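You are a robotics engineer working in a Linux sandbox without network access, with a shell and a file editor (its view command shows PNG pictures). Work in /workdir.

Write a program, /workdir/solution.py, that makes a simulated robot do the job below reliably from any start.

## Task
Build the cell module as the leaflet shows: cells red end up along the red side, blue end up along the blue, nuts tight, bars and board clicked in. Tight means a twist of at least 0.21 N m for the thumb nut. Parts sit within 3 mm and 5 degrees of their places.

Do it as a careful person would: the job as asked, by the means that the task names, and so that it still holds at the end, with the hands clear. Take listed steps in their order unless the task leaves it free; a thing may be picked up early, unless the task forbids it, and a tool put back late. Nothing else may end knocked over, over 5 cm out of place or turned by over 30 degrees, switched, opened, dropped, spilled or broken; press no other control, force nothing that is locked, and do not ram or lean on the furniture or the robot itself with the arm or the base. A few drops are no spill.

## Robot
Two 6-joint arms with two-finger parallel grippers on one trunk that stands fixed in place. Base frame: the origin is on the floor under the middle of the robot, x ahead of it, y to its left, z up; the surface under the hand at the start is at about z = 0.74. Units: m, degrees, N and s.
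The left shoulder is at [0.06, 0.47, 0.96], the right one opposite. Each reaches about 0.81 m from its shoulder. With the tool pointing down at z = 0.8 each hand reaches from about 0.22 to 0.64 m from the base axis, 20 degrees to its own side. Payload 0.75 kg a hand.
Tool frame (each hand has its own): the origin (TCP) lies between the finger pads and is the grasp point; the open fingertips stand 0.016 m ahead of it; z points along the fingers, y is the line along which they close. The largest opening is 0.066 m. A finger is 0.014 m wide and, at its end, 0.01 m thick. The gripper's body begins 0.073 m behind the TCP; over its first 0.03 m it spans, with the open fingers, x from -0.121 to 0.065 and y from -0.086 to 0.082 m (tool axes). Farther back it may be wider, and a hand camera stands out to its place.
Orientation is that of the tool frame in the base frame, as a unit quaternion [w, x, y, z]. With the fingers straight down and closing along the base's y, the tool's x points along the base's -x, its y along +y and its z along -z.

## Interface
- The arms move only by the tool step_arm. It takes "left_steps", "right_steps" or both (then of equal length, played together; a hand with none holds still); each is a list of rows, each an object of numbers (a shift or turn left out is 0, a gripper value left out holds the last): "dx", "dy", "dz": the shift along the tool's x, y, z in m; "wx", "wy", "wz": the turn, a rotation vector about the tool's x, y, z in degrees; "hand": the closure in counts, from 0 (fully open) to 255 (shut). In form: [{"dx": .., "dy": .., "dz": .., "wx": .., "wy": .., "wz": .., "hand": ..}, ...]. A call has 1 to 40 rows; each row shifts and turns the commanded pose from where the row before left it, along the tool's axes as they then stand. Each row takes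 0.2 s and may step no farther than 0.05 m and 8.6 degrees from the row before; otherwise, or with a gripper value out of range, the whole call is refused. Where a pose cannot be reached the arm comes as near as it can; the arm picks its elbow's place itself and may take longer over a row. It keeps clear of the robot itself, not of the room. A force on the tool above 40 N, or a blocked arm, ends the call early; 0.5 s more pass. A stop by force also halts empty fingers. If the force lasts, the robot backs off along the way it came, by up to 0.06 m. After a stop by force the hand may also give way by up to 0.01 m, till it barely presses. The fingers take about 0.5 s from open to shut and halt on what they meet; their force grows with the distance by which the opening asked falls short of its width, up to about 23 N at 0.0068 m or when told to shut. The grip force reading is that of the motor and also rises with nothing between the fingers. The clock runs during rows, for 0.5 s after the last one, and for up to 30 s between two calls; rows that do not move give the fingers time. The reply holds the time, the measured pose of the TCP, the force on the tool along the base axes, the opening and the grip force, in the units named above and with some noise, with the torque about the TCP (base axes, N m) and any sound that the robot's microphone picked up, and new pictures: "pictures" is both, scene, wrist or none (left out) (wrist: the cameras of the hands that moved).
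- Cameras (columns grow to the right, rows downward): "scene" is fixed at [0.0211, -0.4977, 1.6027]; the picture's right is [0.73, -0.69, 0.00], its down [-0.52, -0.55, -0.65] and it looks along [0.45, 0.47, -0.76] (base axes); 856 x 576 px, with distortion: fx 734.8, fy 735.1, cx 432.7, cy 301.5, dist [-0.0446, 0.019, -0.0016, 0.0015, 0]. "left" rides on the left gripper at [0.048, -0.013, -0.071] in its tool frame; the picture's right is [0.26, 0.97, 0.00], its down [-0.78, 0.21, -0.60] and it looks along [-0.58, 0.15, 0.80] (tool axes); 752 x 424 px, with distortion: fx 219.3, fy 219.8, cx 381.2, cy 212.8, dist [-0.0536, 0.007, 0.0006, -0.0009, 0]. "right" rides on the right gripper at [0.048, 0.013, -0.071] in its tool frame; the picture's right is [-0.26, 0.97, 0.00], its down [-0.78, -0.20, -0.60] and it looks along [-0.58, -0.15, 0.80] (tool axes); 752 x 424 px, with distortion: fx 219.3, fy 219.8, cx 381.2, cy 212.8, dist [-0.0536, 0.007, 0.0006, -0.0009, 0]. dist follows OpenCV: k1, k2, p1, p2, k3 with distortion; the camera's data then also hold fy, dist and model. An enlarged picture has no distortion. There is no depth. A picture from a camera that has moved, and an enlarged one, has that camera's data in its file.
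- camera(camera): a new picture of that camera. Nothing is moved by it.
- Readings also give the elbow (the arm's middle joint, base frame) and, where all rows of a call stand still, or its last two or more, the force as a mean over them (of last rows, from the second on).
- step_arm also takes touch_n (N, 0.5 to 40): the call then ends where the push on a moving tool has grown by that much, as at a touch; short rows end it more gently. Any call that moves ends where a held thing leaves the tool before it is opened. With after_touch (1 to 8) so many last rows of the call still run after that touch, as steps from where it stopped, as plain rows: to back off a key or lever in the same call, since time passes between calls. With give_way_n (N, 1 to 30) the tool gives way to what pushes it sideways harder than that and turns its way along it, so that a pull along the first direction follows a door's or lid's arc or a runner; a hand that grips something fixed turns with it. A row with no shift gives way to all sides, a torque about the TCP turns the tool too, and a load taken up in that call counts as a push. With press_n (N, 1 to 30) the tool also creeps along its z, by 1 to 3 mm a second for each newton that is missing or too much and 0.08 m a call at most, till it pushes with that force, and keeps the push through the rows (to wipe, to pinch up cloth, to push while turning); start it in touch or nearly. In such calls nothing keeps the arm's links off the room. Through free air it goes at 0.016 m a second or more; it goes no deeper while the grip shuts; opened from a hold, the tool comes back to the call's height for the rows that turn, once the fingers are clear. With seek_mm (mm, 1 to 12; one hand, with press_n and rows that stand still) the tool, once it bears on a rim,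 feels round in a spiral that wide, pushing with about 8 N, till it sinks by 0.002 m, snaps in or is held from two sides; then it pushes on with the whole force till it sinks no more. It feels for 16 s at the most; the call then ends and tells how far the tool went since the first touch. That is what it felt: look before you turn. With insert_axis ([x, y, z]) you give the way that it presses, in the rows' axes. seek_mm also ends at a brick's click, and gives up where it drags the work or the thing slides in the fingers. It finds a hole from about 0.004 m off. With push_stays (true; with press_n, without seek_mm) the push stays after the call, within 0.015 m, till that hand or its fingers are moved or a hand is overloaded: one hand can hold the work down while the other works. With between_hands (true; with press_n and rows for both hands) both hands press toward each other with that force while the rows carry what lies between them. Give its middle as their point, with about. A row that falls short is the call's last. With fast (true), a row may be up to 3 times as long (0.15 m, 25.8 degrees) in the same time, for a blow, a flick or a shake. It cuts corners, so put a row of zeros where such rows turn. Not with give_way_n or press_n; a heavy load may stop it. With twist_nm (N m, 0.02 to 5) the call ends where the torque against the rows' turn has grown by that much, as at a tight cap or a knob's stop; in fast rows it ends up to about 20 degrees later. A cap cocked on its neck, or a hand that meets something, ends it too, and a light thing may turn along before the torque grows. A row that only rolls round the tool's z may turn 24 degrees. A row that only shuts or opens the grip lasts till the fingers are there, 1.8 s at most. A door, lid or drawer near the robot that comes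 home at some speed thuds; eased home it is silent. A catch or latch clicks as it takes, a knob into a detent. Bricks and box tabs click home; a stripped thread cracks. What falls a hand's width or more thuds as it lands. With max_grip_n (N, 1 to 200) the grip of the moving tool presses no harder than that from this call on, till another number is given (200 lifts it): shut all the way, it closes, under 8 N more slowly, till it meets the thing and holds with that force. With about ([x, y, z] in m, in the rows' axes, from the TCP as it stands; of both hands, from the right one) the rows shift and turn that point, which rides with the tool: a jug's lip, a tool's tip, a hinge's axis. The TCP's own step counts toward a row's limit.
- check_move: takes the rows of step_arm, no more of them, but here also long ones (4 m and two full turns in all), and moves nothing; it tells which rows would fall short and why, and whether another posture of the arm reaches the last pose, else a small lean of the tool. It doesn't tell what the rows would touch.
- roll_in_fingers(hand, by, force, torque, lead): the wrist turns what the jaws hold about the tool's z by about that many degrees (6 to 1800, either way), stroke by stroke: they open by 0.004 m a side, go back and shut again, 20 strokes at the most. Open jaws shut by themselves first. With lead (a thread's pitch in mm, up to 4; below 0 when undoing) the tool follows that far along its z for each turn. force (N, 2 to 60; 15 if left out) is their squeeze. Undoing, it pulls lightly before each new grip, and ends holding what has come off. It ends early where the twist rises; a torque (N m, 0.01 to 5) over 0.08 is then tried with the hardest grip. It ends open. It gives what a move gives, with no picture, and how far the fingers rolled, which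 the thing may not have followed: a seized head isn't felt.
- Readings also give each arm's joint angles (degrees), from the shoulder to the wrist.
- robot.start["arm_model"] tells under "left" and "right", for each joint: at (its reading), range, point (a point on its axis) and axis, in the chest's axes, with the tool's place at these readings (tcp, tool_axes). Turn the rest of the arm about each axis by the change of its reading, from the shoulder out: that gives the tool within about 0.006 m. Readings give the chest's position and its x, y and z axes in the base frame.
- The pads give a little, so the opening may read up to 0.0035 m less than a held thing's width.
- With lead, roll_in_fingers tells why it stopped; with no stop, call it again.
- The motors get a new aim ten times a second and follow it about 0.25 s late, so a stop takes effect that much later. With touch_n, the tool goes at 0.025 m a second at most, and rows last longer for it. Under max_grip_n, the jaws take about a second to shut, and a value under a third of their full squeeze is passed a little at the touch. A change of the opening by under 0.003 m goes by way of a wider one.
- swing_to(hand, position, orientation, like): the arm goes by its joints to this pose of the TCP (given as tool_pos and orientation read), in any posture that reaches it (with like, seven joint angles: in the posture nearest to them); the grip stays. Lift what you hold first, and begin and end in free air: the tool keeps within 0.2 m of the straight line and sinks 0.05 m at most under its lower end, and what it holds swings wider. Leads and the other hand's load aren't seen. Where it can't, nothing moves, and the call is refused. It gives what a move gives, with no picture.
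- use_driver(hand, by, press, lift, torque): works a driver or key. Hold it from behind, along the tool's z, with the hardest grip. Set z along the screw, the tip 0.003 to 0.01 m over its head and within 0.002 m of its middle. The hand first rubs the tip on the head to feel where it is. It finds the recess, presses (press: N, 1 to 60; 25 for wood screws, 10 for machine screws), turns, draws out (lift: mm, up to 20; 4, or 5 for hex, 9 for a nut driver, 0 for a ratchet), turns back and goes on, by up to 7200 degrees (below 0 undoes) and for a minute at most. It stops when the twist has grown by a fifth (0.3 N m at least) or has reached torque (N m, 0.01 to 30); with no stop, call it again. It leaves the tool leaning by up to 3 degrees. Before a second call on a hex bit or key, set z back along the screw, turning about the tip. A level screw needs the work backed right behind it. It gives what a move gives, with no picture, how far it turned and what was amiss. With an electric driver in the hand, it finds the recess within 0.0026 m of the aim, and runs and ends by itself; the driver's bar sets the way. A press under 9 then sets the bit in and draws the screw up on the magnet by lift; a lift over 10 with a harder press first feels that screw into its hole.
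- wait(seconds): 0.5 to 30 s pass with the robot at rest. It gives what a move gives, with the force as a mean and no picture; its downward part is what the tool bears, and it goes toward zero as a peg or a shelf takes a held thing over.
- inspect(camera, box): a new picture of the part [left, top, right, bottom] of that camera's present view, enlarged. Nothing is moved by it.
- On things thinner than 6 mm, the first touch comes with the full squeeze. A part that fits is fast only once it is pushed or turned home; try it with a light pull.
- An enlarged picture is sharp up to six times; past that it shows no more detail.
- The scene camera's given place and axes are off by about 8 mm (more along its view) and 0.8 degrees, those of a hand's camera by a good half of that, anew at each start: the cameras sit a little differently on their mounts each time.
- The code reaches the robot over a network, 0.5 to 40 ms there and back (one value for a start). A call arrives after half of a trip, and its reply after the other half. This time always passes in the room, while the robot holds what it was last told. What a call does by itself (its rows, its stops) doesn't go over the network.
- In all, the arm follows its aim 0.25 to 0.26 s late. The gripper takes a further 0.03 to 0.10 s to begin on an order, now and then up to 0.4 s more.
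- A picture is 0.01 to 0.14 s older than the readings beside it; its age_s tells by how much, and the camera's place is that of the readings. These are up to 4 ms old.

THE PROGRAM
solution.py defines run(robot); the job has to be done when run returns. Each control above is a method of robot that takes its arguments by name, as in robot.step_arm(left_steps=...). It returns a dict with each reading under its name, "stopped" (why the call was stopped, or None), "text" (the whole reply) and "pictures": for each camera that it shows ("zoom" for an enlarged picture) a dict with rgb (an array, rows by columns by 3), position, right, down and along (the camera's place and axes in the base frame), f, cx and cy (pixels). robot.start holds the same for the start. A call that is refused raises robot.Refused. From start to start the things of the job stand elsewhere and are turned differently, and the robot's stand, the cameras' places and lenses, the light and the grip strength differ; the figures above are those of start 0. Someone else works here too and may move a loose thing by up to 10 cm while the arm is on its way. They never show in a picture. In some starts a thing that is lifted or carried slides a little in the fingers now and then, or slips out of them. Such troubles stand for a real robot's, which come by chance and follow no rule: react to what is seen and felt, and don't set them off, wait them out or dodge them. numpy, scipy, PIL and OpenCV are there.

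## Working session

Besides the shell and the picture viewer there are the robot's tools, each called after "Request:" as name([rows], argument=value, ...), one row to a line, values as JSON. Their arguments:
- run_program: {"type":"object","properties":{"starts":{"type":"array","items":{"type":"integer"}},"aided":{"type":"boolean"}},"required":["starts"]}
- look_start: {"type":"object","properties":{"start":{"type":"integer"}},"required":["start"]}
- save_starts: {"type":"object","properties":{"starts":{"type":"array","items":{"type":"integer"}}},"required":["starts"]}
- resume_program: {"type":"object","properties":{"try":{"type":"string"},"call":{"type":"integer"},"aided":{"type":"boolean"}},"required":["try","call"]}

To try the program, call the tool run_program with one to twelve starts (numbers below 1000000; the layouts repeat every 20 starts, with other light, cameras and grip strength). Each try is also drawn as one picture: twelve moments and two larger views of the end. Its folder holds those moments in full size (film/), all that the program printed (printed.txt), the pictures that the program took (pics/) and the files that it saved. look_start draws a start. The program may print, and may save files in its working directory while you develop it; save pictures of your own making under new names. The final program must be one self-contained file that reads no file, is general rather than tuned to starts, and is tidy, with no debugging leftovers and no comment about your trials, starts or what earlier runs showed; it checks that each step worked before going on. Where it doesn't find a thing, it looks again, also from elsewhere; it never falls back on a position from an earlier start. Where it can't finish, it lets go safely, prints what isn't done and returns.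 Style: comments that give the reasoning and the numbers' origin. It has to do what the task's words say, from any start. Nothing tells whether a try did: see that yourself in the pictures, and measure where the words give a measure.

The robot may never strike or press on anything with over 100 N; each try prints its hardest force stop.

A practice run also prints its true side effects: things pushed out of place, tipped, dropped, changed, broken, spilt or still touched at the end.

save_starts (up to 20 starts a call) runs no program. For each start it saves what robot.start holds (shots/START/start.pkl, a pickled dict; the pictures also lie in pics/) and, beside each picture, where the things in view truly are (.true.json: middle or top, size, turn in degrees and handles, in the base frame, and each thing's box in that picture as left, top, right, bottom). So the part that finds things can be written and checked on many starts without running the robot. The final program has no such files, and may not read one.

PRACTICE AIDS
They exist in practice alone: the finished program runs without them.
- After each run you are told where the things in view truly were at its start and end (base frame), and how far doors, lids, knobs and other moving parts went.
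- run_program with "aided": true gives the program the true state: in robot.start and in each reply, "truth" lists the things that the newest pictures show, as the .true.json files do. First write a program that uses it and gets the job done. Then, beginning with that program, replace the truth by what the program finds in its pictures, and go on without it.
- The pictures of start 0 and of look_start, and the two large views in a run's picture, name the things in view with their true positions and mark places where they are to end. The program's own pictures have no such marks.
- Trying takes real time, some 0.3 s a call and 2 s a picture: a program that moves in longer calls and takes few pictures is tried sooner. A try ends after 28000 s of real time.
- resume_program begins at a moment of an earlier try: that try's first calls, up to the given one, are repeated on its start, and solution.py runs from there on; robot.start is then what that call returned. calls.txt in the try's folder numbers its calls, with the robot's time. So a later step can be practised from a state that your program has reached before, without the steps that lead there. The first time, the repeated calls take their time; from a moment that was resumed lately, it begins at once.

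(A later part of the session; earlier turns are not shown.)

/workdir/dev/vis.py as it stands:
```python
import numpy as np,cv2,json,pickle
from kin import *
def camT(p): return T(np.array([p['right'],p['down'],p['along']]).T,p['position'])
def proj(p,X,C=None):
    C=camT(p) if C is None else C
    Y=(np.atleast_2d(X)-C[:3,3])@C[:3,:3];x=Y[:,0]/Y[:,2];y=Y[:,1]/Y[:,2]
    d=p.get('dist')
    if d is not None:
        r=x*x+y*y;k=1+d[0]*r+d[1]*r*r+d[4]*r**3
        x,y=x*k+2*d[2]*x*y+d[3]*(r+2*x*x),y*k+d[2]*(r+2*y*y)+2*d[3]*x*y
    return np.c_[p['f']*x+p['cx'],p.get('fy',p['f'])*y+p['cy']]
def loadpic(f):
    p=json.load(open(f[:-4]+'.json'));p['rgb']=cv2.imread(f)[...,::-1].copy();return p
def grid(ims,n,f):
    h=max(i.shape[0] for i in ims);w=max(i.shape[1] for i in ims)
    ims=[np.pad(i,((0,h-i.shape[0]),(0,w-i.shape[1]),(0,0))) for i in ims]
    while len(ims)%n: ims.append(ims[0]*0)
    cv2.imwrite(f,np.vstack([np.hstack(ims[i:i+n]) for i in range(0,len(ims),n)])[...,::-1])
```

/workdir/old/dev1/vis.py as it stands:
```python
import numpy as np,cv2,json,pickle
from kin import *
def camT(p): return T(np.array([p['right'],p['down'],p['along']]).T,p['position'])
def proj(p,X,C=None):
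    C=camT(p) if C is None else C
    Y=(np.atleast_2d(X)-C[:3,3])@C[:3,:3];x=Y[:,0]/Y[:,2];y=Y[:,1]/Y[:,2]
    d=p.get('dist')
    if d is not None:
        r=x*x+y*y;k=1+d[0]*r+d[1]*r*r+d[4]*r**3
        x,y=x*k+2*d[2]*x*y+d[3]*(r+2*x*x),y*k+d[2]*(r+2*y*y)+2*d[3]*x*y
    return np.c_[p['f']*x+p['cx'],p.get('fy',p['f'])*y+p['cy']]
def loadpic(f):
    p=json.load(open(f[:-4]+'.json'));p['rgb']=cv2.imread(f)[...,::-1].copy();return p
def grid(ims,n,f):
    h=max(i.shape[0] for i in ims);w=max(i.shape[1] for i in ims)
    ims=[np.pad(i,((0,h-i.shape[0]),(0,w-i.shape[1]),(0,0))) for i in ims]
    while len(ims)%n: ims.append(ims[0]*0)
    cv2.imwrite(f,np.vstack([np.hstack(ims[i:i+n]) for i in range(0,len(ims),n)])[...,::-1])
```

Request:
run_program(starts=[21,22,23,24,25,26,28,34,36,37,38,39])

```text
start 21: the program ran to its end; ended at 1443 s after 966 calls; force stops 0; side effects: none; picture: runs/022_start21/film.png
truly, at the start (base frame, m): black cell holder middle [0.326, 0.051, 0.788], turned -87.0 degrees; round cell middle [0.339, 0.448, 0.775], turned -99.0 degrees; round cell middle [0.352, 0.325, 0.78], turned -90.0 degrees; round cell middle [0.352, 0.275, 0.78], turned -90.0 degrees; round cell middle [0.274, 0.189, 0.775], turned 176.0 degrees; round cell middle [0.538, 0.272, 0.775], turned 90.0 degrees; round cell middle [0.407, 0.325, 0.78], turned -90.0 degrees; round cell middle [0.407, 0.275, 0.78], turned -90.0 degrees; round cell middle [0.41, 0.059, 0.775], turned -147.0 degrees; cooling strip middle [0.561, -0.17, 0.762], turned 160.0 degrees; white top holder middle [0.335, -0.263, 0.756], turned -121.0 degrees; thumb nut middle [0.438, 0.129, 0.749], turned -89.0 degrees; red collector bar middle [0.442, -0.198,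 0.755], turned -95.0 degrees; thumb nut middle [0.413, -0.035, 0.749], turned -135.0 degrees; blue collector bar middle [0.53, -0.265, 0.755], turned 83.0 degrees; green monitor board middle [0.495, -0.031, 0.764], turned -96.0 degrees
truly, at the end (base frame, m): black cell holder middle [0.325, 0.052, 0.788], turned -85.0 degrees; round cell middle [0.302, 0.037, 0.781], turned -163.0 degrees; round cell middle [0.305, 0.011, 0.781], turned -112.0 degrees; round cell middle [0.346, 0.093, 0.781], turned 96.0 degrees; round cell middle [0.348, 0.067, 0.781], turned -162.0 degrees; round cell middle [0.299, 0.089, 0.781], turned 129.0 degrees; round cell middle [0.353, 0.015, 0.781], turned 140.0 degrees; round cell middle [0.35, 0.041, 0.781], turned 118.0 degrees; round cell middle [0.3, 0.063, 0.781], turned 178.0 degrees; cooling strip middle [0.326, 0.052, 0.768], turned -85.0 degrees; white top holder middle [0.326, 0.052, 0.824], turned -85.0 degrees; thumb nut middle [0.32, 0.122, 0.831], turned -139.0 degrees; red collector bar middle [0.299, 0.049, 0.837], turned -85.0 degrees; thumb nut middle [0.331, -0.018, 0.83], turned 66.0 degrees; blue collector bar middle [0.353, 0.054, 0.836], turned 94.0 degrees; green monitor board middle [0.326, 0.052, 0.848], turned -85.0 degrees
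left []

start 22: the program ran to its end; ended at 1771 s after 1183 calls; force stops 0; side effects: none; picture: runs/022_start22/film.png
truly, at the start (base frame, m): black cell holder middle [0.436, -0.086, 0.788], turned -93.0 degrees; round cell middle [0.378, 0.261, 0.775], turned 169.0 degrees; round cell middle [0.452, 0.225, 0.78], turned -90.0 degrees; round cell middle [0.452, 0.175, 0.78], turned -90.0 degrees; round cell middle [0.501, 0.042, 0.775], turned -5.0 degrees; round cell middle [0.653, 0.225, 0.775], turned -53.0 degrees; round cell middle [0.507, 0.225, 0.78], turned -90.0 degrees; round cell middle [0.507, 0.175, 0.78], turned -90.0 degrees; round cell middle [0.694, -0.072, 0.775], turned 160.0 degrees; cooling strip middle [0.607, 0.145, 0.762], turned -148.0 degrees; white top holder middle [0.431, -0.324, 0.756], turned -90.0 degrees; thumb nut middle [0.609, -0.034, 0.749], turned 128.0 degrees; red collector bar middle [0.522, -0.185, 0.755], turned 90.0 degrees; thumb nut middle [0.615, -0.236, 0.749], turned -76.0 degrees; blue collector bar middle [0.549, -0.418, 0.755], turned 57.0 degrees; green monitor board middle [0.569, -0.161, 0.764], turned -82.0 degrees
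truly, at the end (base frame, m): black cell holder middle [0.423, -0.091, 0.788], turned -82.0 degrees; round cell middle [0.441, -0.049, 0.781], turned -108.0 degrees; round cell middle [0.449, -0.1, 0.781], turned 144.0 degrees; round cell middle [0.405, -0.133, 0.781], turned -36.0 degrees; round cell middle [0.394, -0.056, 0.781], turned 3.0 degrees; round cell middle [0.398, -0.082, 0.781], turned -112.0 degrees; round cell middle [0.445, -0.075, 0.781], turned 153.0 degrees; round cell middle [0.401, -0.107, 0.781], turned -71.0 degrees; cooling strip middle [0.423, -0.091, 0.768], turned 99.0 degrees; white top holder middle [0.424, -0.091, 0.824], turned -82.0 degrees; thumb nut middle [0.433, -0.16, 0.83], turned -59.0 degrees; red collector bar middle [0.397, -0.095, 0.837], turned 98.0 degrees; thumb nut middle [0.413, -0.022, 0.831], turned 56.0 degrees; blue collector bar middle [0.451, -0.087, 0.837], turned 98.0 degrees; green monitor board middle [0.424, -0.091, 0.848], turned -82.0 degrees; cell rack middle [0.479, 0.2, 0.751], turned -90.0 degrees
left []

start 23: the program ran to its end; ended at 616 s after 466 calls; force stops 4, the hardest at 40 N; side effects: none; picture: runs/022_start23/film.png
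truly, at the start (base frame, m): black cell holder middle [0.382, -0.172, 0.788], turned -141.0 degrees; round cell middle [0.349, 0.307, 0.775], turned 35.0 degrees; round cell middle [0.375, 0.141, 0.78], turned -109.0 degrees; round cell middle [0.358, 0.094, 0.78], turned -109.0 degrees; round cell middle [0.342, 0.047, 0.78], turned -109.0 degrees; round cell middle [0.424, 0.301, 0.775], turned 104.0 degrees; round cell middle [0.427, 0.123, 0.78], turned -109.0 degrees; round cell middle [0.41, 0.076, 0.78], turned -109.0 degrees; round cell middle [0.596, -0.093, 0.775], turned -16.0 degrees; cooling strip middle [0.55, 0.079, 0.762], turned 3.0 degrees; white top holder middle [0.412, -0.462, 0.756], turned -72.0 degrees; thumb nut middle [0.538, -0.15, 0.749], turned -2.0 degrees; red collector bar middle [0.597, -0.423, 0.755], turned 72.0 degrees; thumb nut middle [0.648, -0.324, 0.749], turned -153.0 degrees; blue collector bar middle [0.441, -0.298, 0.755], turned -177.0 degrees; green monitor board middle [0.611, -0.174, 0.764], turned -53.0 degrees
truly, at the end (base frame, m): black cell holder middle [0.386, -0.166, 0.788], turned -143.0 degrees; round cell middle [0.349, 0.307, 0.775], turned 35.0 degrees; round cell middle [0.374, 0.143, 0.78], turned -111.0 degrees; round cell middle [0.382, -0.139, 0.781], turned -102.0 degrees; round cell middle [0.403, -0.123, 0.781], turned 138.0 degrees; round cell middle [0.424, 0.301, 0.775], turned 104.0 degrees; round cell middle [0.425, 0.123, 0.78], turned -111.0 degrees; round cell middle [0.361, -0.154, 0.781], turned -102.0 degrees; round cell middle [0.461, -0.02, 0.775], turned -5.0 degrees; cooling strip middle [0.386, -0.165, 0.768], turned 38.0 degrees; white top holder middle [0.412, -0.462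, 0.756], turned -72.0 degrees; thumb nut middle [0.538, -0.15, 0.749], turned -2.0 degrees; red collector bar middle [0.597, -0.423, 0.755], turned 72.0 degrees; thumb nut middle [0.648, -0.324, 0.749], turned -153.0 degrees; blue collector bar middle [0.441, -0.298, 0.755], turned -177.0 degrees; green monitor board middle [0.611, -0.174, 0.764], turned -53.0 degrees
Stopped the cell wouldn't go in
left ['cells, red end up', 'cells, blue end up', 'top holder', 'nuts', 'bars', 'board']

start 24: the program ran to its end; ended at 481 s after 290 calls; force stops 0; side effects: none; picture: runs/022_start24/film.png
truly, at the start (base frame, m): black cell holder middle [0.395, 0.055, 0.788], turned -6.0 degrees; round cell middle [0.349, 0.368, 0.775], turned -115.0 degrees; round cell middle [0.373, 0.316, 0.78], turned -111.0 degrees; round cell middle [0.355, 0.27, 0.78], turned -111.0 degrees; round cell middle [0.338, 0.223, 0.78], turned -111.0 degrees; round cell middle [0.442, 0.344, 0.78], turned -111.0 degrees; round cell middle [0.424, 0.297, 0.78], turned -111.0 degrees; round cell middle [0.407, 0.25, 0.78], turned -111.0 degrees; round cell middle [0.526, 0.12, 0.775], turned -140.0 degrees; cooling strip middle [0.366, -0.08, 0.762], turned 135.0 degrees; white top holder middle [0.384, -0.239, 0.756], turned 81.0 degrees; thumb nut middle [0.457, -0.047, 0.749], turned -96.0 degrees; red collector bar middle [0.549, -0.189, 0.755], turned 157.0 degrees; thumb nut middle [0.655, -0.105, 0.749], turned -146.0 degrees; blue collector bar middle [0.53, -0.361, 0.755], turned 118.0 degrees; green monitor board middle [0.599, 0.033, 0.764], turned -105.0 degrees
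truly, at the end (base frame, m): black cell holder middle [0.395, 0.055, 0.788], turned -6.0 degrees; round cell middle [0.379, 0.032, 0.781], turned -101.0 degrees; round cell middle [0.405, 0.03, 0.781], turned -50.0 degrees; round cell middle [0.431, 0.027, 0.781], turned -86.0 degrees; round cell middle [0.353, 0.035, 0.781], turned -87.0 degrees; round cell middle [0.442, 0.344, 0.78], turned -111.0 degrees; round cell middle [0.424, 0.297, 0.78], turned -111.0 degrees; round cell middle [0.544, 0.4, 0.775], turned -42.0 degrees; round cell middle [0.526, 0.12, 0.775], turned -140.0 degrees; cooling strip middle [0.395, 0.056, 0.768], turned -6.0 degrees; white top holder middle [0.384, -0.239, 0.756], turned 81.0 degrees; thumb nut middle [0.457, -0.047, 0.749], turned -96.0 degrees; red collector bar middle [0.549, -0.189, 0.755], turned 157.0 degrees; thumb nut middle [0.655, -0.105, 0.749], turned -146.0 degrees; blue collector bar middle [0.53, -0.361, 0.755], turned 118.0 degrees; green monitor board middle [0.599, 0.033, 0.764], turned -105.0 degrees
Stopped the cell wasn't between the fingers
left ['cells, blue end up', 'top holder', 'nuts', 'bars', 'board']

start 25: the program ran to its end; ended at 1485 s after 969 calls; force stops 0; side effects: none; picture: runs/022_start25/film.png
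truly, at the start (base frame, m): black cell holder middle [0.367, -0.099, 0.788], turned -3.0 degrees; round cell middle [0.494, 0.221, 0.775], turned -155.0 degrees; round cell middle [0.354, 0.18, 0.78], turned -90.0 degrees; round cell middle [0.354, 0.13, 0.78], turned -90.0 degrees; round cell middle [0.354, 0.08, 0.78], turned -90.0 degrees; round cell middle [0.552, 0.217, 0.775], turned 34.0 degrees; round cell middle [0.409, 0.179, 0.78], turned -90.0 degrees; round cell middle [0.409, 0.129, 0.78], turned -90.0 degrees; round cell middle [0.488, 0.092, 0.775], turned -1.0 degrees; cooling strip middle [0.575, 0.028, 0.762], turned 117.0 degrees; white top holder middle [0.386, -0.244, 0.756], turned -153.0 degrees; thumb nut middle [0.531, -0.244, 0.749], turned -14.0 degrees; red collector bar middle [0.476, -0.363, 0.755], turned 28.0 degrees; thumb nut middle [0.629, -0.337, 0.749], turned 126.0 degrees; blue collector bar middle [0.537, -0.094, 0.755], turned -75.0 degrees; green monitor board middle [0.605, -0.214, 0.764], turned -83.0 degrees
truly, at the end (base frame, m): black cell holder middle [0.367, -0.101, 0.788], turned -3.0 degrees; round cell middle [0.382, -0.078, 0.781], turned 119.0 degrees; round cell middle [0.405, -0.127, 0.781], turned -170.0 degrees; round cell middle [0.379, -0.125, 0.781], turned -153.0 degrees; round cell middle [0.327, -0.122, 0.781], turned -63.0 degrees; round cell middle [0.356, -0.076, 0.781], turned -64.0 degrees; round cell middle [0.353, -0.124, 0.781], turned -159.0 degrees; round cell middle [0.33, -0.075, 0.781], turned 93.0 degrees; round cell middle [0.408, -0.079, 0.781], turned -48.0 degrees; cooling strip middle [0.367, -0.101, 0.768], turned 176.0 degrees; white top holder middle [0.367, -0.101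, 0.824], turned -4.0 degrees; thumb nut middle [0.297, -0.097, 0.831], turned 83.0 degrees; red collector bar middle [0.366, -0.128, 0.837], turned 177.0 degrees; thumb nut middle [0.437, -0.105, 0.83], turned 146.0 degrees; blue collector bar middle [0.369, -0.073, 0.837], turned -3.0 degrees; green monitor board middle [0.367, -0.101, 0.848], turned -3.0 degrees
left []

start 26: the program ran to its end; ended at 1449 s after 905 calls; force stops 0; side effects: none; picture: runs/022_start26/film.png
truly, at the start (base frame, m): black cell holder middle [0.441, -0.133, 0.788], turned -92.0 degrees; round cell middle [0.287, 0.273, 0.775], turned -179.0 degrees; round cell middle [0.402, 0.175, 0.78], turned -90.0 degrees; round cell middle [0.402, 0.125, 0.78], turned -90.0 degrees; round cell middle [0.402, 0.075, 0.78], turned -90.0 degrees; round cell middle [0.457, 0.225, 0.78], turned -90.0 degrees; round cell middle [0.457, 0.175, 0.78], turned -90.0 degrees; round cell middle [0.457, 0.125, 0.78], turned -90.0 degrees; round cell middle [0.584, -0.029, 0.775], turned 61.0 degrees; cooling strip middle [0.602, -0.37, 0.762], turned -60.0 degrees; white top holder middle [0.327, -0.322, 0.756], turned -98.0 degrees; thumb nut middle [0.595, -0.263, 0.749], turned -173.0 degrees; red collector bar middle [0.417, -0.368, 0.755], turned -102.0 degrees; thumb nut middle [0.537, -0.122, 0.749], turned 77.0 degrees; blue collector bar middle [0.496, -0.409, 0.755], turned -56.0 degrees; green monitor board middle [0.642, -0.175, 0.764], turned -76.0 degrees
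truly, at the end (base frame, m): black cell holder middle [0.41, -0.121, 0.788], turned -115.0 degrees; round cell middle [0.394, -0.1, 0.781], turned 161.0 degrees; round cell middle [0.383, -0.123, 0.781], turned -104.0 degrees; round cell middle [0.372, -0.146, 0.781], turned -78.0 degrees; round cell middle [0.405, -0.076, 0.781], turned -174.0 degrees; round cell middle [0.437, -0.12, 0.781], turned 89.0 degrees; round cell middle [0.448, -0.096, 0.781], turned 100.0 degrees; round cell middle [0.416, -0.167, 0.781], turned -59.0 degrees; cooling strip middle [0.41, -0.122, 0.768], turned 65.0 degrees; white top holder middle [0.41, -0.121, 0.824], turned -115.0 degrees; thumb nut middle [0.44, -0.058, 0.83], turned 162.0 degrees; red collector bar middle [0.385, -0.11, 0.837], turned -115.0 degrees; thumb nut middle [0.38, -0.185, 0.83], turned 50.0 degrees; blue collector bar middle [0.435, -0.133, 0.836], turned -115.0 degrees; green monitor board middle [0.41, -0.122, 0.848], turned -116.0 degrees; cell rack middle [0.43, 0.15, 0.751], turned -90.0 degrees
left []

start 28: the program ran to its end; ended at 1539 s after 1036 calls; force stops 0; side effects: none; picture: runs/022_start28/film.png
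truly, at the start (base frame, m): black cell holder middle [0.411, -0.071, 0.788], turned -10.0 degrees; round cell middle [0.311, 0.185, 0.775], turned -25.0 degrees; round cell middle [0.39, 0.183, 0.78], turned -94.0 degrees; round cell middle [0.387, 0.133, 0.78], turned -94.0 degrees; round cell middle [0.384, 0.083, 0.78], turned -94.0 degrees; round cell middle [0.42, 0.313, 0.775], turned -137.0 degrees; round cell middle [0.445, 0.18, 0.78], turned -94.0 degrees; round cell middle [0.442, 0.13, 0.78], turned -94.0 degrees; round cell middle [0.559, -0.006, 0.775], turned 105.0 degrees; cooling strip middle [0.556, 0.205, 0.762], turned 72.0 degrees; white top holder middle [0.46, -0.439, 0.756], turned 108.0 degrees; thumb nut middle [0.464, -0.182, 0.749], turned -93.0 degrees; red collector bar middle [0.605, -0.307, 0.755], turned 16.0 degrees; thumb nut middle [0.606, -0.417, 0.749], turned 21.0 degrees; blue collector bar middle [0.379, -0.216, 0.755], turned -17.0 degrees; green monitor board middle [0.615, -0.108, 0.764], turned -64.0 degrees
truly, at the end (base frame, m): black cell holder middle [0.411, -0.077, 0.788], turned -15.0 degrees; round cell middle [0.443, -0.11, 0.781], turned -114.0 degrees; round cell middle [0.38, -0.044, 0.781], turned 91.0 degrees; round cell middle [0.393, -0.097, 0.781], turned 164.0 degrees; round cell middle [0.368, -0.09, 0.781], turned -74.0 degrees; round cell middle [0.405, -0.05, 0.781], turned 114.0 degrees; round cell middle [0.43, -0.057, 0.781], turned 48.0 degrees; round cell middle [0.418, -0.103, 0.781], turned 136.0 degrees; round cell middle [0.455, -0.063, 0.781], turned -160.0 degrees; cooling strip middle [0.411, -0.077, 0.768], turned 165.0 degrees; white top holder middle [0.412, -0.076, 0.824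], turned -15.0 degrees; thumb nut middle [0.479, -0.095, 0.83], turned 177.0 degrees; red collector bar middle [0.405, -0.103, 0.837], turned -15.0 degrees; thumb nut middle [0.344, -0.059, 0.831], turned 141.0 degrees; blue collector bar middle [0.419, -0.05, 0.836], turned 165.0 degrees; green monitor board middle [0.412, -0.076, 0.848], turned -15.0 degrees
left []

start 34: the program ran to its end; ended at 1426 s after 942 calls; force stops 0; side effects: none; picture: runs/022_start34/film.png
truly, at the start (base frame, m): black cell holder middle [0.378, -0.071, 0.788], turned -45.0 degrees; round cell middle [0.308, 0.355, 0.775], turned 142.0 degrees; round cell middle [0.349, 0.183, 0.78], turned -91.0 degrees; round cell middle [0.347, 0.133, 0.78], turned -91.0 degrees; round cell middle [0.346, 0.084, 0.78], turned -91.0 degrees; round cell middle [0.405, 0.232, 0.78], turned -91.0 degrees; round cell middle [0.404, 0.182, 0.78], turned -91.0 degrees; round cell middle [0.402, 0.132, 0.78], turned -91.0 degrees; round cell middle [0.51, 0.003, 0.775], turned -11.0 degrees; cooling strip middle [0.557, 0.065, 0.762], turned -85.0 degrees; white top holder middle [0.338, -0.402, 0.756], turned -98.0 degrees; thumb nut middle [0.55, -0.074, 0.749], turned 34.0 degrees; red collector bar middle [0.459, -0.275, 0.755], turned 96.0 degrees; thumb nut middle [0.512, -0.232, 0.749], turned 106.0 degrees; blue collector bar middle [0.469, -0.402, 0.755], turned -119.0 degrees; green monitor board middle [0.639, -0.082, 0.764], turned -101.0 degrees
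truly, at the end (base frame, m): black cell holder middle [0.375, -0.073, 0.788], turned -45.0 degrees; round cell middle [0.365, -0.028, 0.781], turned -161.0 degrees; round cell middle [0.386, -0.117, 0.781], turned 167.0 degrees; round cell middle [0.349, -0.08, 0.781], turned -77.0 degrees; round cell middle [0.33, -0.062, 0.781], turned -103.0 degrees; round cell middle [0.401, -0.065, 0.781], turned 164.0 degrees; round cell middle [0.42, -0.083, 0.781], turned 6.0 degrees; round cell middle [0.383, -0.047, 0.781], turned 159.0 degrees; round cell middle [0.367, -0.099, 0.781], turned -13.0 degrees; cooling strip middle [0.375, -0.073, 0.768], turned -45.0 degrees; white top holder middle [0.376, -0.072, 0.824], turned -45.0 degrees; thumb nut middle [0.425, -0.122, 0.83], turned -39.0 degrees; red collector bar middle [0.356, -0.092, 0.837], turned 135.0 degrees; thumb nut middle [0.326, -0.024, 0.831], turned 158.0 degrees; blue collector bar middle [0.395, -0.053, 0.836], turned -45.0 degrees; green monitor board middle [0.376, -0.072, 0.848], turned -45.0 degrees
left []

start 36: the program ran to its end; ended at 1405 s after 899 calls; force stops 0; side effects: none; picture: runs/022_start36/film.png
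truly, at the start (base frame, m): black cell holder middle [0.33, -0.05, 0.788], turned -90.0 degrees; round cell middle [0.322, 0.358, 0.775], turned 41.0 degrees; round cell middle [0.349, 0.277, 0.78], turned -101.0 degrees; round cell middle [0.339, 0.228, 0.78], turned -101.0 degrees; round cell middle [0.308, 0.065, 0.775], turned 119.0 degrees; round cell middle [0.412, 0.316, 0.78], turned -101.0 degrees; round cell middle [0.403, 0.267, 0.78], turned -101.0 degrees; round cell middle [0.393, 0.217, 0.78], turned -101.0 degrees; round cell middle [0.394, 0.088, 0.775], turned 23.0 degrees; cooling strip middle [0.598, 0.128, 0.762], turned 13.0 degrees; white top holder middle [0.364, -0.282, 0.756], turned -108.0 degrees; thumb nut middle [0.463, -0.234, 0.749], turned 50.0 degrees; red collector bar middle [0.435, -0.086, 0.755], turned -82.0 degrees; thumb nut middle [0.516, -0.395, 0.749], turned -45.0 degrees; blue collector bar middle [0.552, -0.268, 0.755], turned -5.0 degrees; green monitor board middle [0.565, -0.006, 0.764], turned -52.0 degrees
truly, at the end (base frame, m): black cell holder middle [0.33, -0.048, 0.788], turned -90.0 degrees; round cell middle [0.354, -0.01, 0.781], turned 32.0 degrees; round cell middle [0.307, -0.062, 0.781], turned -153.0 degrees; round cell middle [0.307, -0.036, 0.781], turned -134.0 degrees; round cell middle [0.307, -0.087, 0.781], turned 135.0 degrees; round cell middle [0.355, -0.087, 0.781], turned 142.0 degrees; round cell middle [0.354, -0.061, 0.781], turned 113.0 degrees; round cell middle [0.354, -0.036, 0.781], turned 111.0 degrees; round cell middle [0.307, -0.01, 0.781], turned 88.0 degrees; cooling strip middle [0.33, -0.048, 0.768], turned -90.0 degrees; white top holder middle [0.331, -0.049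, 0.824], turned -90.0 degrees; thumb nut middle [0.33, 0.022, 0.831], turned 39.0 degrees; red collector bar middle [0.304, -0.049, 0.837], turned 90.0 degrees; thumb nut middle [0.33, -0.118, 0.83], turned -32.0 degrees; blue collector bar middle [0.359, -0.049, 0.836], turned -90.0 degrees; green monitor board middle [0.331, -0.049, 0.848], turned -90.0 degrees
left []

start 37: the program ran to its end; ended at 1288 s after 864 calls; force stops 0; side effects: none; picture: runs/022_start37/film.png
truly, at the start (base frame, m): black cell holder middle [0.336, -0.119, 0.788], turned -20.0 degrees; round cell middle [0.453, 0.253, 0.775], turned -16.0 degrees; round cell middle [0.284, 0.159, 0.78], turned -92.0 degrees; round cell middle [0.282, 0.109, 0.78], turned -92.0 degrees; round cell middle [0.28, 0.059, 0.78], turned -92.0 degrees; round cell middle [0.341, 0.207, 0.78], turned -92.0 degrees; round cell middle [0.339, 0.157, 0.78], turned -92.0 degrees; round cell middle [0.337, 0.107, 0.78], turned -92.0 degrees; round cell middle [0.401, 0.085, 0.775], turned 62.0 degrees; cooling strip middle [0.534, -0.067, 0.762], turned -149.0 degrees; white top holder middle [0.371, -0.386, 0.756], turned 83.0 degrees; thumb nut middle [0.469, -0.194, 0.749], turned -153.0 degrees; red collector bar middle [0.367, -0.245, 0.755], turned -14.0 degrees; thumb nut middle [0.495, -0.269, 0.749], turned -121.0 degrees; blue collector bar middle [0.55, -0.302, 0.755], turned 86.0 degrees; green monitor board middle [0.55, -0.178, 0.764], turned -90.0 degrees
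truly, at the end (base frame, m): black cell holder middle [0.336, -0.121, 0.788], turned -20.0 degrees; round cell middle [0.308, -0.084, 0.781], turned 17.0 degrees; round cell middle [0.332, -0.094, 0.781], turned 41.0 degrees; round cell middle [0.315, -0.138, 0.781], turned -169.0 degrees; round cell middle [0.291, -0.129, 0.781], turned -80.0 degrees; round cell middle [0.381, -0.111, 0.781], turned 28.0 degrees; round cell middle [0.356, -0.103, 0.781], turned 21.0 degrees; round cell middle [0.34, -0.148, 0.781], turned -167.0 degrees; round cell middle [0.364, -0.156, 0.781], turned -22.0 degrees; cooling strip middle [0.336, -0.121, 0.768], turned -20.0 degrees; white top holder middle [0.336, -0.12, 0.824], turned -20.0 degrees; thumb nut middle [0.402, -0.145, 0.83], turned -160.0 degrees; red collector bar middle [0.327, -0.146, 0.837], turned -20.0 degrees; thumb nut middle [0.27, -0.097, 0.831], turned 26.0 degrees; blue collector bar middle [0.346, -0.094, 0.837], turned 160.0 degrees; green monitor board middle [0.336, -0.12, 0.848], turned -20.0 degrees
left []

start 38: the program ran to its end; ended at 1551 s after 995 calls; force stops 0; side effects: none; picture: runs/022_start38/film.png
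truly, at the start (base frame, m): black cell holder middle [0.375, -0.141, 0.788], turned -175.0 degrees; round cell middle [0.338, 0.156, 0.775], turned -43.0 degrees; round cell middle [0.505, 0.186, 0.78], turned -89.0 degrees; round cell middle [0.505, 0.136, 0.78], turned -89.0 degrees; round cell middle [0.506, 0.086, 0.78], turned -89.0 degrees; round cell middle [0.559, 0.237, 0.78], turned -89.0 degrees; round cell middle [0.56, 0.187, 0.78], turned -89.0 degrees; round cell middle [0.56, 0.137, 0.78], turned -89.0 degrees; round cell middle [0.419, 0.003, 0.775], turned 51.0 degrees; cooling strip middle [0.58, -0.024, 0.762], turned 173.0 degrees; white top holder middle [0.379, -0.348, 0.756], turned 132.0 degrees; thumb nut middle [0.55, -0.269, 0.749], turned -151.0 degrees; red collector bar middle [0.412, -0.227, 0.755], turned 178.0 degrees; thumb nut middle [0.639, -0.306, 0.749], turned -14.0 degrees; blue collector bar middle [0.534, -0.374, 0.755], turned -168.0 degrees; green monitor board middle [0.582, -0.195, 0.764], turned -83.0 degrees
truly, at the end (base frame, m): black cell holder middle [0.374, -0.142, 0.788], turned -175.0 degrees; round cell middle [0.359, -0.12, 0.781], turned -87.0 degrees; round cell middle [0.385, -0.118, 0.781], turned -123.0 degrees; round cell middle [0.415, -0.163, 0.781], turned 135.0 degrees; round cell middle [0.363, -0.168, 0.781], turned 68.0 degrees; round cell middle [0.333, -0.122, 0.781], turned -130.0 degrees; round cell middle [0.389, -0.166, 0.781], turned 47.0 degrees; round cell middle [0.337, -0.17, 0.781], turned 38.0 degrees; round cell middle [0.411, -0.115, 0.781], turned -91.0 degrees; cooling strip middle [0.375, -0.142, 0.768], turned -175.0 degrees; white top holder middle [0.374, -0.143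, 0.824], turned -175.0 degrees; thumb nut middle [0.444, -0.137, 0.831], turned 37.0 degrees; red collector bar middle [0.371, -0.116, 0.837], turned -175.0 degrees; thumb nut middle [0.304, -0.148, 0.83], turned -153.0 degrees; blue collector bar middle [0.376, -0.171, 0.837], turned -175.0 degrees; green monitor board middle [0.374, -0.143, 0.848], turned 5.0 degrees
left []

start 39: the program ran to its end; ended at 1520 s after 931 calls; force stops 0; side effects: none; picture: runs/022_start39/film.png
truly, at the start (base frame, m): black cell holder middle [0.363, -0.09, 0.788], turned 89.0 degrees; round cell middle [0.279, 0.355, 0.775], turned 147.0 degrees; round cell middle [0.385, 0.255, 0.78], turned -92.0 degrees; round cell middle [0.383, 0.205, 0.78], turned -92.0 degrees; round cell middle [0.381, 0.155, 0.78], turned -92.0 degrees; round cell middle [0.442, 0.303, 0.78], turned -92.0 degrees; round cell middle [0.44, 0.253, 0.78], turned -92.0 degrees; round cell middle [0.438, 0.203, 0.78], turned -92.0 degrees; round cell middle [0.506, 0.106, 0.775], turned 62.0 degrees; cooling strip middle [0.283, 0.152, 0.762], turned 72.0 degrees; white top holder middle [0.337, -0.316, 0.756], turned -66.0 degrees; thumb nut middle [0.483, -0.099, 0.749], turned -15.0 degrees; red collector bar middle [0.47, -0.261, 0.755], turned -30.0 degrees; thumb nut middle [0.463, -0.157, 0.749], turned 163.0 degrees; blue collector bar middle [0.585, -0.221, 0.755], turned -174.0 degrees; green monitor board middle [0.581, -0.014, 0.764], turned -121.0 degrees
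truly, at the end (base frame, m): black cell holder middle [0.361, -0.093, 0.788], turned 89.0 degrees; round cell middle [0.337, -0.106, 0.781], turned -81.0 degrees; round cell middle [0.384, -0.132, 0.781], turned 41.0 degrees; round cell middle [0.386, -0.055, 0.781], turned -139.0 degrees; round cell middle [0.385, -0.081, 0.781], turned -92.0 degrees; round cell middle [0.337, -0.054, 0.781], turned 136.0 degrees; round cell middle [0.337, -0.079, 0.781], turned 122.0 degrees; round cell middle [0.336, -0.132, 0.781], turned 21.0 degrees; round cell middle [0.384, -0.106, 0.781], turned 41.0 degrees; cooling strip middle [0.361, -0.093, 0.768], turned -91.0 degrees; white top holder middle [0.36, -0.093, 0.824], turned 89.0 degrees; thumb nut middle [0.36, -0.163, 0.831], turned 156.0 degrees; red collector bar middle [0.388, -0.094, 0.837], turned -91.0 degrees; thumb nut middle [0.362, -0.023, 0.83], turned -29.0 degrees; blue collector bar middle [0.333, -0.093, 0.837], turned 89.0 degrees; green monitor board middle [0.36, -0.093, 0.848], turned -91.0 degrees
left []
```

```bash
cd /workdir; cat dev/S; dev/S 022 170 14
```

```text
#!/bin/bash
# summary of a run: troubles, sounds, end
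for d in /workdir/runs/$1_start*; do echo "== $(basename $d)"; grep -E "TROUBLE|STOPPED|END|Error|searched|pop|crack|thud|drawn" $d/log.txt | cut -c1-${2:-150} | head -${3:-14}; done
== 022_start21
  !#950 heard: pop
END [] 3 cpu 166
== 022_start22
314 t=523 TROUBLE the cell wasn't between the fingers
328 t=547 TROUBLE the cell wasn't between the fingers
342 t=571 TROUBLE the cell wasn't between the fingers
356 t=594 TROUBLE the cell wasn't between the fingers
570 t=962 TROUBLE the top was no longer where it had been seen
573 t=967 searched []
615 t=1027 drawn 0.0071 (-33.6 -12.8 0.0)
END [] 3 cpu 211
== 022_start23
39 t=108 TROUBLE the left arm was stopped: stopped in row 8 (left hand): the held thing left the tool; the commanded pose is now the measured one
45 t=127 searched []
201 t=340 TROUBLE the right arm was stopped: stopped in row 5 (right hand): the force on the tool passed its limit at 40 N (the readings are from after the stop); the com
231 t=369 TROUBLE the right arm was stopped: stopped in row 1 (right hand): the force on the tool passed its limit at 40 N (the readings are from after the stop); the com
286 t=423 TROUBLE the right arm was stopped: stopped in row 1 (right hand): the force on the tool passed its limit at 40 N (the readings are from after the stop); the com
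342 t=479 TROUBLE the right arm was stopped: stopped in row 1 (right hand): the force on the tool passed its limit at 40 N (the readings are from after the stop); the com
450 t=588 TROUBLE the cell wouldn't go in
STOPPED the cell wouldn't go in
END ['cells, red end up', 'cells, blue end up', 'top holder', 'nuts', 'bars', 'board'] 0 cpu 94
== 022_start24
219 t=364 TROUBLE the cell wasn't between the fingers
233 t=387 TROUBLE the cell wasn't between the fingers
247 t=409 TROUBLE the cell wasn't between the fingers
261 t=432 TROUBLE the cell wasn't between the fingers
275 t=454 TROUBLE the cell wasn't between the fingers
STOPPED the cell wasn't between the fingers
END ['cells, blue end up', 'top holder', 'nuts', 'bars', 'board'] 0 cpu 72
== 022_start25
29 t=88 TROUBLE the strip was no longer where it had been seen
END [] 3 cpu 194
== 022_start26
END [] 3 cpu 167
== 022_start28
932 t=1391 drawn 0.0284 (-4.1 -12.9 0.0)
END [] 3 cpu 200
== 022_start34
402 t=704 TROUBLE the top was no longer where it had been seen
556 t=936 searched []
END [] 3 cpu 181
== 022_start36
42 t=143 searched []
47 t=153 TROUBLE the strip was no longer where it had been seen
END [] 3 cpu 189
== 022_start37
378 t=635 TROUBLE the top was no longer where it had been seen
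END [] 3 cpu 162
== 022_start38
  !#982 heard: pop
END [] 3 cpu 187
== 022_start39
44 t=142 searched []
47 t=154 TROUBLE the strip was no longer where it had been seen
78 t=254 searched []
120 t=319 TROUBLE the cell slipped out of the left hand
124 t=324 searched []
  !#916 heard: pop
END [] 3 cpu 201
```

```bash
cd /workdir; sed -n '/^[0-9]* t=3[0-9][0-9] fetch cell/,$p' runs/022_start24/log.txt | grep -v CHECK | cut -c1-200 | head -50; echo; grep -n -B12 -A3 "^314 t=523" runs/022_start22/log.txt | cut -c1-200
```

```text
194 t=315 fetch cell left 0 cost 10.38 (410.5 243.1 780.0)
203 t=332 took cell [-0.5 0.8 -0.4|-0.3 -0.0 0.2] 0.0197
   look#205 4 cell=0.90/0.99/0.8 
205 t=334 deliver left 0 inf inf
   look#210 cell=0.86/0.67/0.6 cell=0.06/0.03/0.4
   look#212 cell=0.08/0.27/0.4
215 t=355 took cell [2.3 0.2 0.1|-0.2 0.3 0.1] 0
219 t=364 TROUBLE the cell wasn't between the fingers
220 t=365 deliver left 0 inf inf
   look#224 cell=0.86/0.58/0.5
   look#226 cell=0.05/0.36/0.4
229 t=378 took cell [1.2 -0.4 0.5|0.2 -0.0 0.2] 0
233 t=387 TROUBLE the cell wasn't between the fingers
234 t=388 deliver left 0 inf inf
   look#238 cell=0.89/0.56/0.7
   look#240 cell=0.07/0.32/0.4
243 t=400 took cell [0.6 0.3 0.2|0.4 -0.0 0.1] 0
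247 t=409 TROUBLE the cell wasn't between the fingers
248 t=410 deliver left 0 inf inf
   look#252 cell=0.87/0.59/0.6
   look#254 cell=0.07/0.30/0.4
257 t=423 took cell [1.8 -1.1 0.3|-0.1 -0.2 -0.2] 0
261 t=432 TROUBLE the cell wasn't between the fingers
262 t=433 deliver left 0 inf inf
   look#266 cell=0.88/0.62/0.6 cell=0.06/0.33/0.4
   look#268 cell=0.04/0.03/0.4
271 t=446 took cell [1.8 0.5 -0.9|0.0 0.3 0.3] 0.0002
275 t=454 TROUBLE the cell wasn't between the fingers
STOPPED the cell wasn't between the fingers
   look#279 1 cell=0.94/0.98/0.8 
   bare 1 119
END ['cells, blue end up', 'top holder', 'nuts', 'bars', 'board'] 0 cpu 72

105-288 t=469 left [-0.1 0.1 0.4|0.0 0.1 -0.0] verdict 3 0
106-CHECKPOINT 288
107-288 t=469 fetch cell left 0 cost 7.889 (380.2 265.0 774.9)
108-298 t=490 took cell [-1.1 -0.3 0.8|-0.1 -0.3 0.1] 0.0202
109-   look#300 0 cell=0.45/0.62/0.7 
110-300 t=492 slid? [0.5 0.4 15.7|-0.5 0.0 0.0] True
111-CHECKPOINT 300
112-300 t=492 deliver left 0 inf inf
113-303 t=501 slid? [0.5 0.4 15.7|-0.5 0.0 0.0] False
114-   look#305 cell=0.91/1.00/0.7 cell=0.23/0.58/0.9 cell=0.22/0.54/0.9 cell=0.07/0.41/0.8
115-   look#307 cell=0.08/0.43/0.8
116-310 t=513 took cell [0.9 -0.3 -0.1|0.0 0.3 -0.0] 0
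117:314 t=523 TROUBLE the cell wasn't between the fingers
118-315 t=524 deliver left 0 inf inf
119-317 t=526 slid? [0.5 0.4 15.7|-0.5 0.0 0.0] False
120-   look#319 cell=0.23/0.53/0.9 cell=0.07/0.32/0.9 cell=0.00/0.27/0.7
```

```bash
cd /workdir; cat dev/o.py; python dev/o.py 022 24 205 210 212 224; cp v/a.png v/b.png; python dev/o.py 022 22 300 305 307 319; grep -A14 "#203 " runs/022_start24/spy.txt | cut -c1-220
```

```text
import sys,cv2,numpy as np,glob,os
from vis import grid
d=glob.glob(f'/workdir/runs/{sys.argv[1]}_start{sys.argv[2]}')[0]
have=np.array([int(f[-8:-4]) for f in glob.glob(d+'/o*.jpg')])
ims=[cv2.imread(f'{d}/o{have[np.abs(have-int(n)).argmin()]:04d}.jpg')[...,::-1] for n in sys.argv[3:]]
grid(ims,2,'/workdir/v/a.png')
  #203 t=332 step_arm l 1  [0.4064, 0.2515, 0.8096] F [4.3, -1.9, 5.1] w 0.0197 
  #204 t=334 step_arm l 5  [0.4053, 0.2513, 0.8396] F [0.3, -0.4, -8.9] w 0.0197 
  #206 t=337 step_arm l 7  [0.4043, 0.2514, 0.951] F [0.2, -0.7, -8.8] w 0.0197 
  #207 t=344 step_arm l 31  [0.3806, 0.0977, 1.0837] F [2.1, -1.5, 2.9] w 0.0197 
  #209 t=350 step_arm r 24  [0.3887, -0.0417, 1.0729] F [-8.7, -8.4, 0.5] w 0.0659 
  #211 t=351 step_arm r 6  [0.3865, -0.008, 1.0785] F [-8.1, -8.8, 0.1] w 0.0332 
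  #213 t=353 step_arm r 5  [0.3874, 0.0229, 1.0798] F [-9.2, -8.4, -0.3] w 0.0332 
  #214 t=354 step_arm r 3  [0.3869, 0.0323, 1.0761] F [-9.2, -10.3, -0.1] w 0.0332 
  #215 t=355 step_arm r 1  [0.3865, 0.0332, 1.0757] F [-7.2, -8.8, -0.1] w 0.0 
  #216 t=356 step_arm r 1  [0.3868, 0.0333, 1.0759] F [-8.8, -10.2, 0.5] w 0.0329 
  #217 t=357 step_arm r 1  [0.3874, 0.0335, 1.0765] F [-4.8, -5.7, 2.1] w 0.0418 
  #218 t=359 step_arm r 7  [0.3848, -0.0152, 1.0736] F [10.1, 10.8, -3.3] w 0.0418 
  #219 t=364 step_arm r 23  [0.2716, -0.416, 1.0257] F [7.7, 2.5, 2.0] w 0.0418 
  #220 t=365 step_arm l 1  [0.3806, 0.0986, 1.0809] F [-0.1, 0.7, 1.7] w 0.0197 
  #221 t=366 step_arm l 1  [0.381, 0.1, 1.089] F [0.5, -0.2, -8.1] w 0.0197 
```

View /workdir/v/b.png

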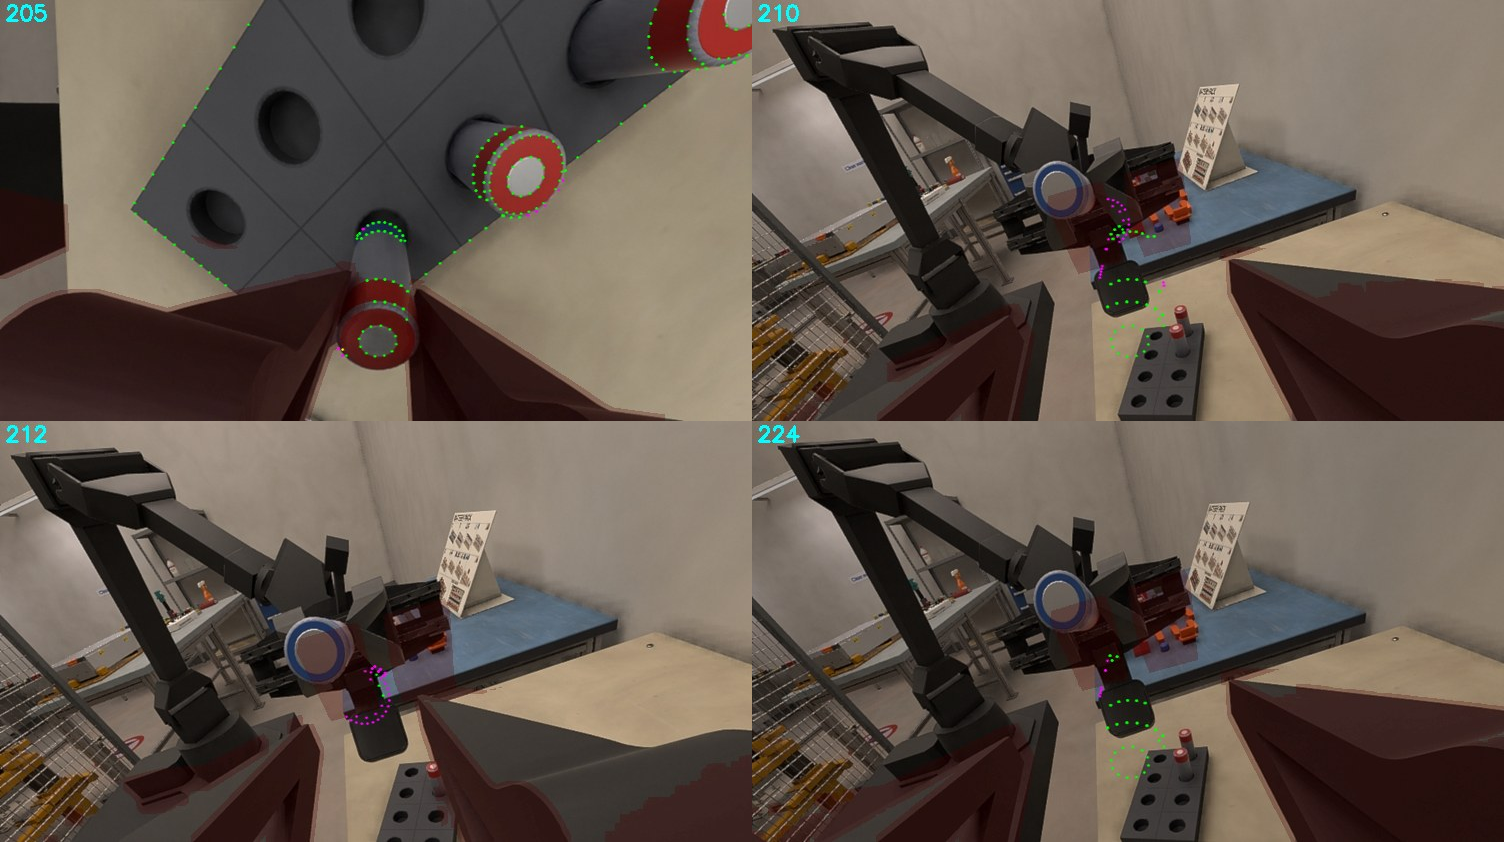

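View /workdir/v/a.png

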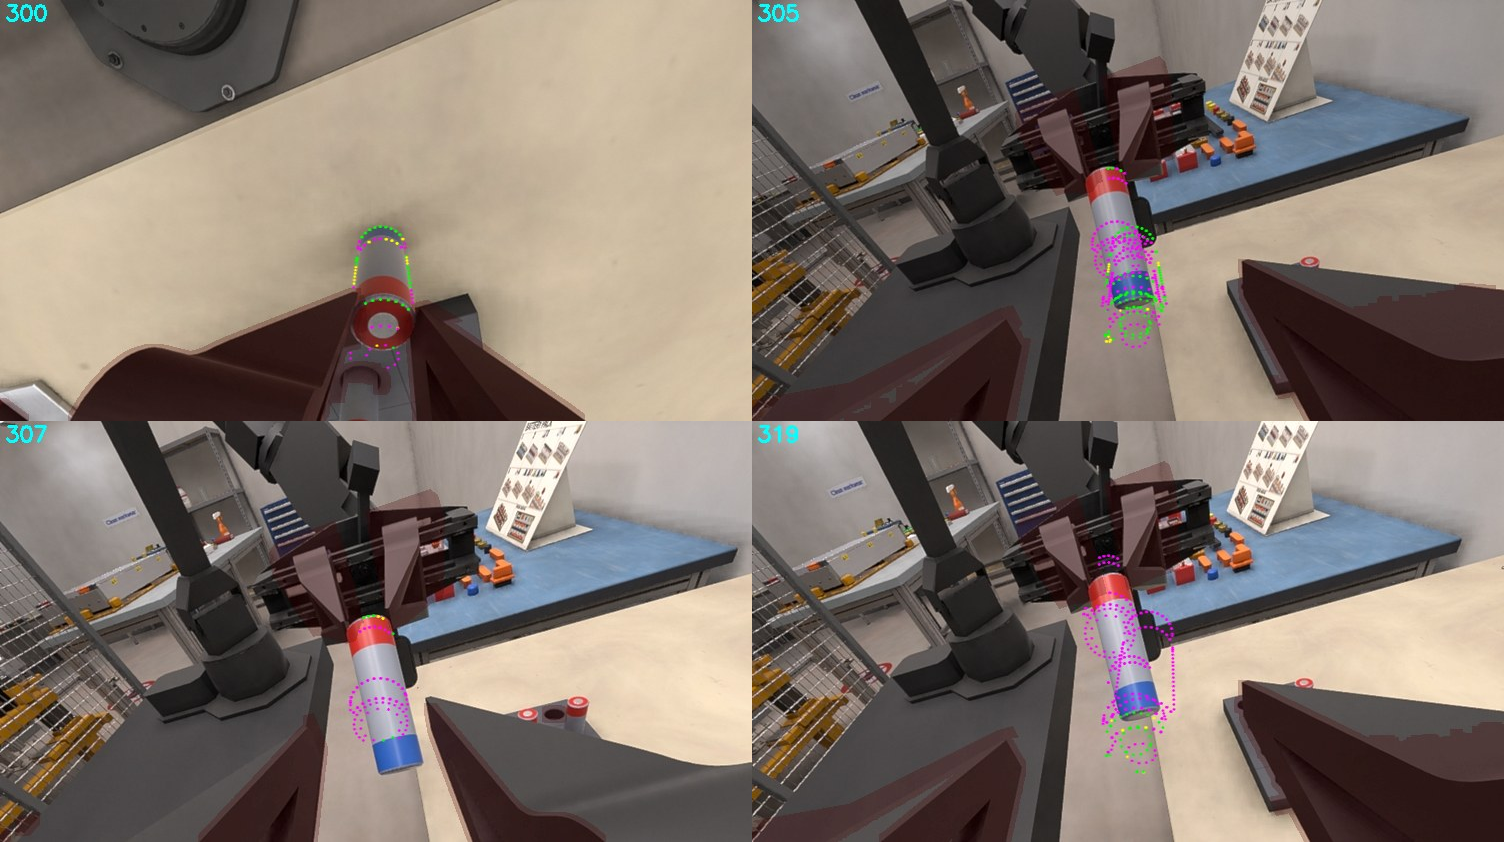

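```bash
cd /workdir; sed -n '/^1[5-9][0-9] t=.* fetch cell/,$p' runs/022_start23/log.txt | grep -v CHECK | cut -c1-210 | head -48; echo; sed -n '/^3[0-9] t=.* took/,+12p' runs/022_start23/log.txt | head -14 | cut -c1-200
```

```text
185 t=306 fetch cell right 16 cost 5.475 (592.7 -103.8 775.3)
194 t=324 took cell [-3.7 0.7 -4.9|-0.1 -0.6 0.0] 0.0201
   look#196 4 cell=0.98/0.96/0.7 
196 t=326 deliver right 16 3.129 inf
   look#200 7 cell=0.96/1.00/0.8 
  !#201 stops so far: 1, the hardest at 40 N / stopped in row 5 (right hand): the force on the tool passed its limit at 40 N (the readings are from after the stop); the commanded pose is now the measured one
201 t=340 TROUBLE the right arm was stopped: stopped in row 5 (right hand): the force on the tool passed its limit at 40 N (the readings are from after the stop); the commanded pose is now the measured one
203 t=342 deliver right 16 3.126 inf
   look#206 6 cell=0.63/0.30/0.4 cell=0.99/0.96/0.7 
   look#208 4 cell=0.96/0.92/0.7 
209 t=349 above [-1.7 -0.2 20.3|0.1 -0.0 -0.2]
217 t=355 sunk [-0.7 1.1 4.0|0.4 0.3 0.8] 0
   look#219 4 cell=0.96/0.83/0.4 
219 t=356 seen [-0.6 -0.5 5.0|0.4 0.4 0.5]
   look#222 4 cell=0.94/0.91/0.7 
223 t=362 above [2.0 1.1 19.0|0.2 -0.2 -0.1]
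  !#231 stops so far: 2, the hardest at 40 N / stopped in row 1 (right hand): the force on the tool passed its limit at 40 N (the readings are from after the stop); the commanded pose is now the measured one
231 t=369 TROUBLE the right arm was stopped: stopped in row 1 (right hand): the force on the tool passed its limit at 40 N (the readings are from after the stop); the commanded pose is now the measured one
233 t=372 deliver right 16 3.141 inf
   look#236 8 cell=0.96/0.96/0.7 
   look#238 4 cell=0.91/0.91/0.7 
239 t=379 above [0.1 -0.7 18.8|0.1 0.1 0.0]
246 t=384 sunk [-0.5 1.2 5.0|0.5 0.3 0.7] 0
   look#248 4 cell=1.00/0.81/0.5 
248 t=385 seen [-0.3 -0.4 5.2|0.1 0.4 0.5]
   look#251 4 cell=0.90/0.93/0.7 
252 t=392 above [0.5 0.7 19.8|0.0 -0.3 -0.2]
260 t=398 sunk [-1.8 0.7 4.7|0.6 0.7 0.7] 0
   look#262 4 cell=0.96/0.81/0.4 
262 t=398 seen [-0.4 -0.5 5.0|1.0 -0.4 0.9]
   look#265 5 cell=0.94/0.90/0.7 
266 t=405 above [1.0 0.2 19.1|0.3 0.1 0.4]
273 t=410 sunk [-0.4 1.1 4.6|0.6 0.3 0.9] 0
   look#275 3 cell=0.96/0.82/0.4 
275 t=411 seen [-0.3 -0.7 5.4|0.6 0.4 1.3]
   look#278 5 cell=0.95/0.88/0.7 
279 t=418 above [-0.1 0.1 20.1|-0.1 0.4 -0.2]
  !#286 stops so far: 3, the hardest at 40 N / stopped in row 1 (right hand): the force on the tool passed its limit at 40 N (the readings are from after the stop); the commanded pose is now the measured one
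286 t=423 TROUBLE the right arm was stopped: stopped in row 1 (right hand): the force on the tool passed its limit at 40 N (the readings are from after the stop); the commanded pose is now the measured one
288 t=426 deliver right 16 3.162 inf
   look#291 9 cell=0.97/0.93/0.7 
   look#293 4 cell=0.99/0.89/0.7 
294 t=433 above [-0.7 -0.5 21.0|0.0 0.1 0.3]
302 t=440 sunk [-1.2 0.2 4.9|0.5 0.2 -0.0] 0
   look#304 4 strip=0.69/0.93/0.3 cell=1.00/0.81/0.4 
304 t=440 seen [-0.6 -0.5 5.2|0.6 -0.2 -0.1]
   look#307 5 cell=0.94/0.89/0.7 
308 t=447 above [0.9 0.3 19.5|0.1 -0.0 0.0]

32 t=95 took strip [-1.9 -1.7 -1.8|0.3 -0.4 -0.1] 0.0243
   look#34 1 strip=1.00/0.92/0.6 
CHECKPOINT 34
34 t=96 deliver left 16 inf 4.641
   look#38 7 strip=1.00/0.94/0.6 
   bare 1 268
  !#39 stopped in row 8 (left hand): the held thing left the tool; the commanded pose is now the measured one
39 t=108 TROUBLE the left arm was stopped: stopped in row 8 (left hand): the held thing left the tool; the commanded pose is now the measured one
   look#45 12 +strip=1.00/0.96/1.0 
45 t=127 searched []
45 t=127 fetch strip right 0 cost 0.4123 (350.7 -68.5 762.0)
53 t=140 took strip [1.2 1.0 -1.0|-0.1 -0.2 0.3] 0.0243
   look#55 2 strip=1.00/1.00/0.7 
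```

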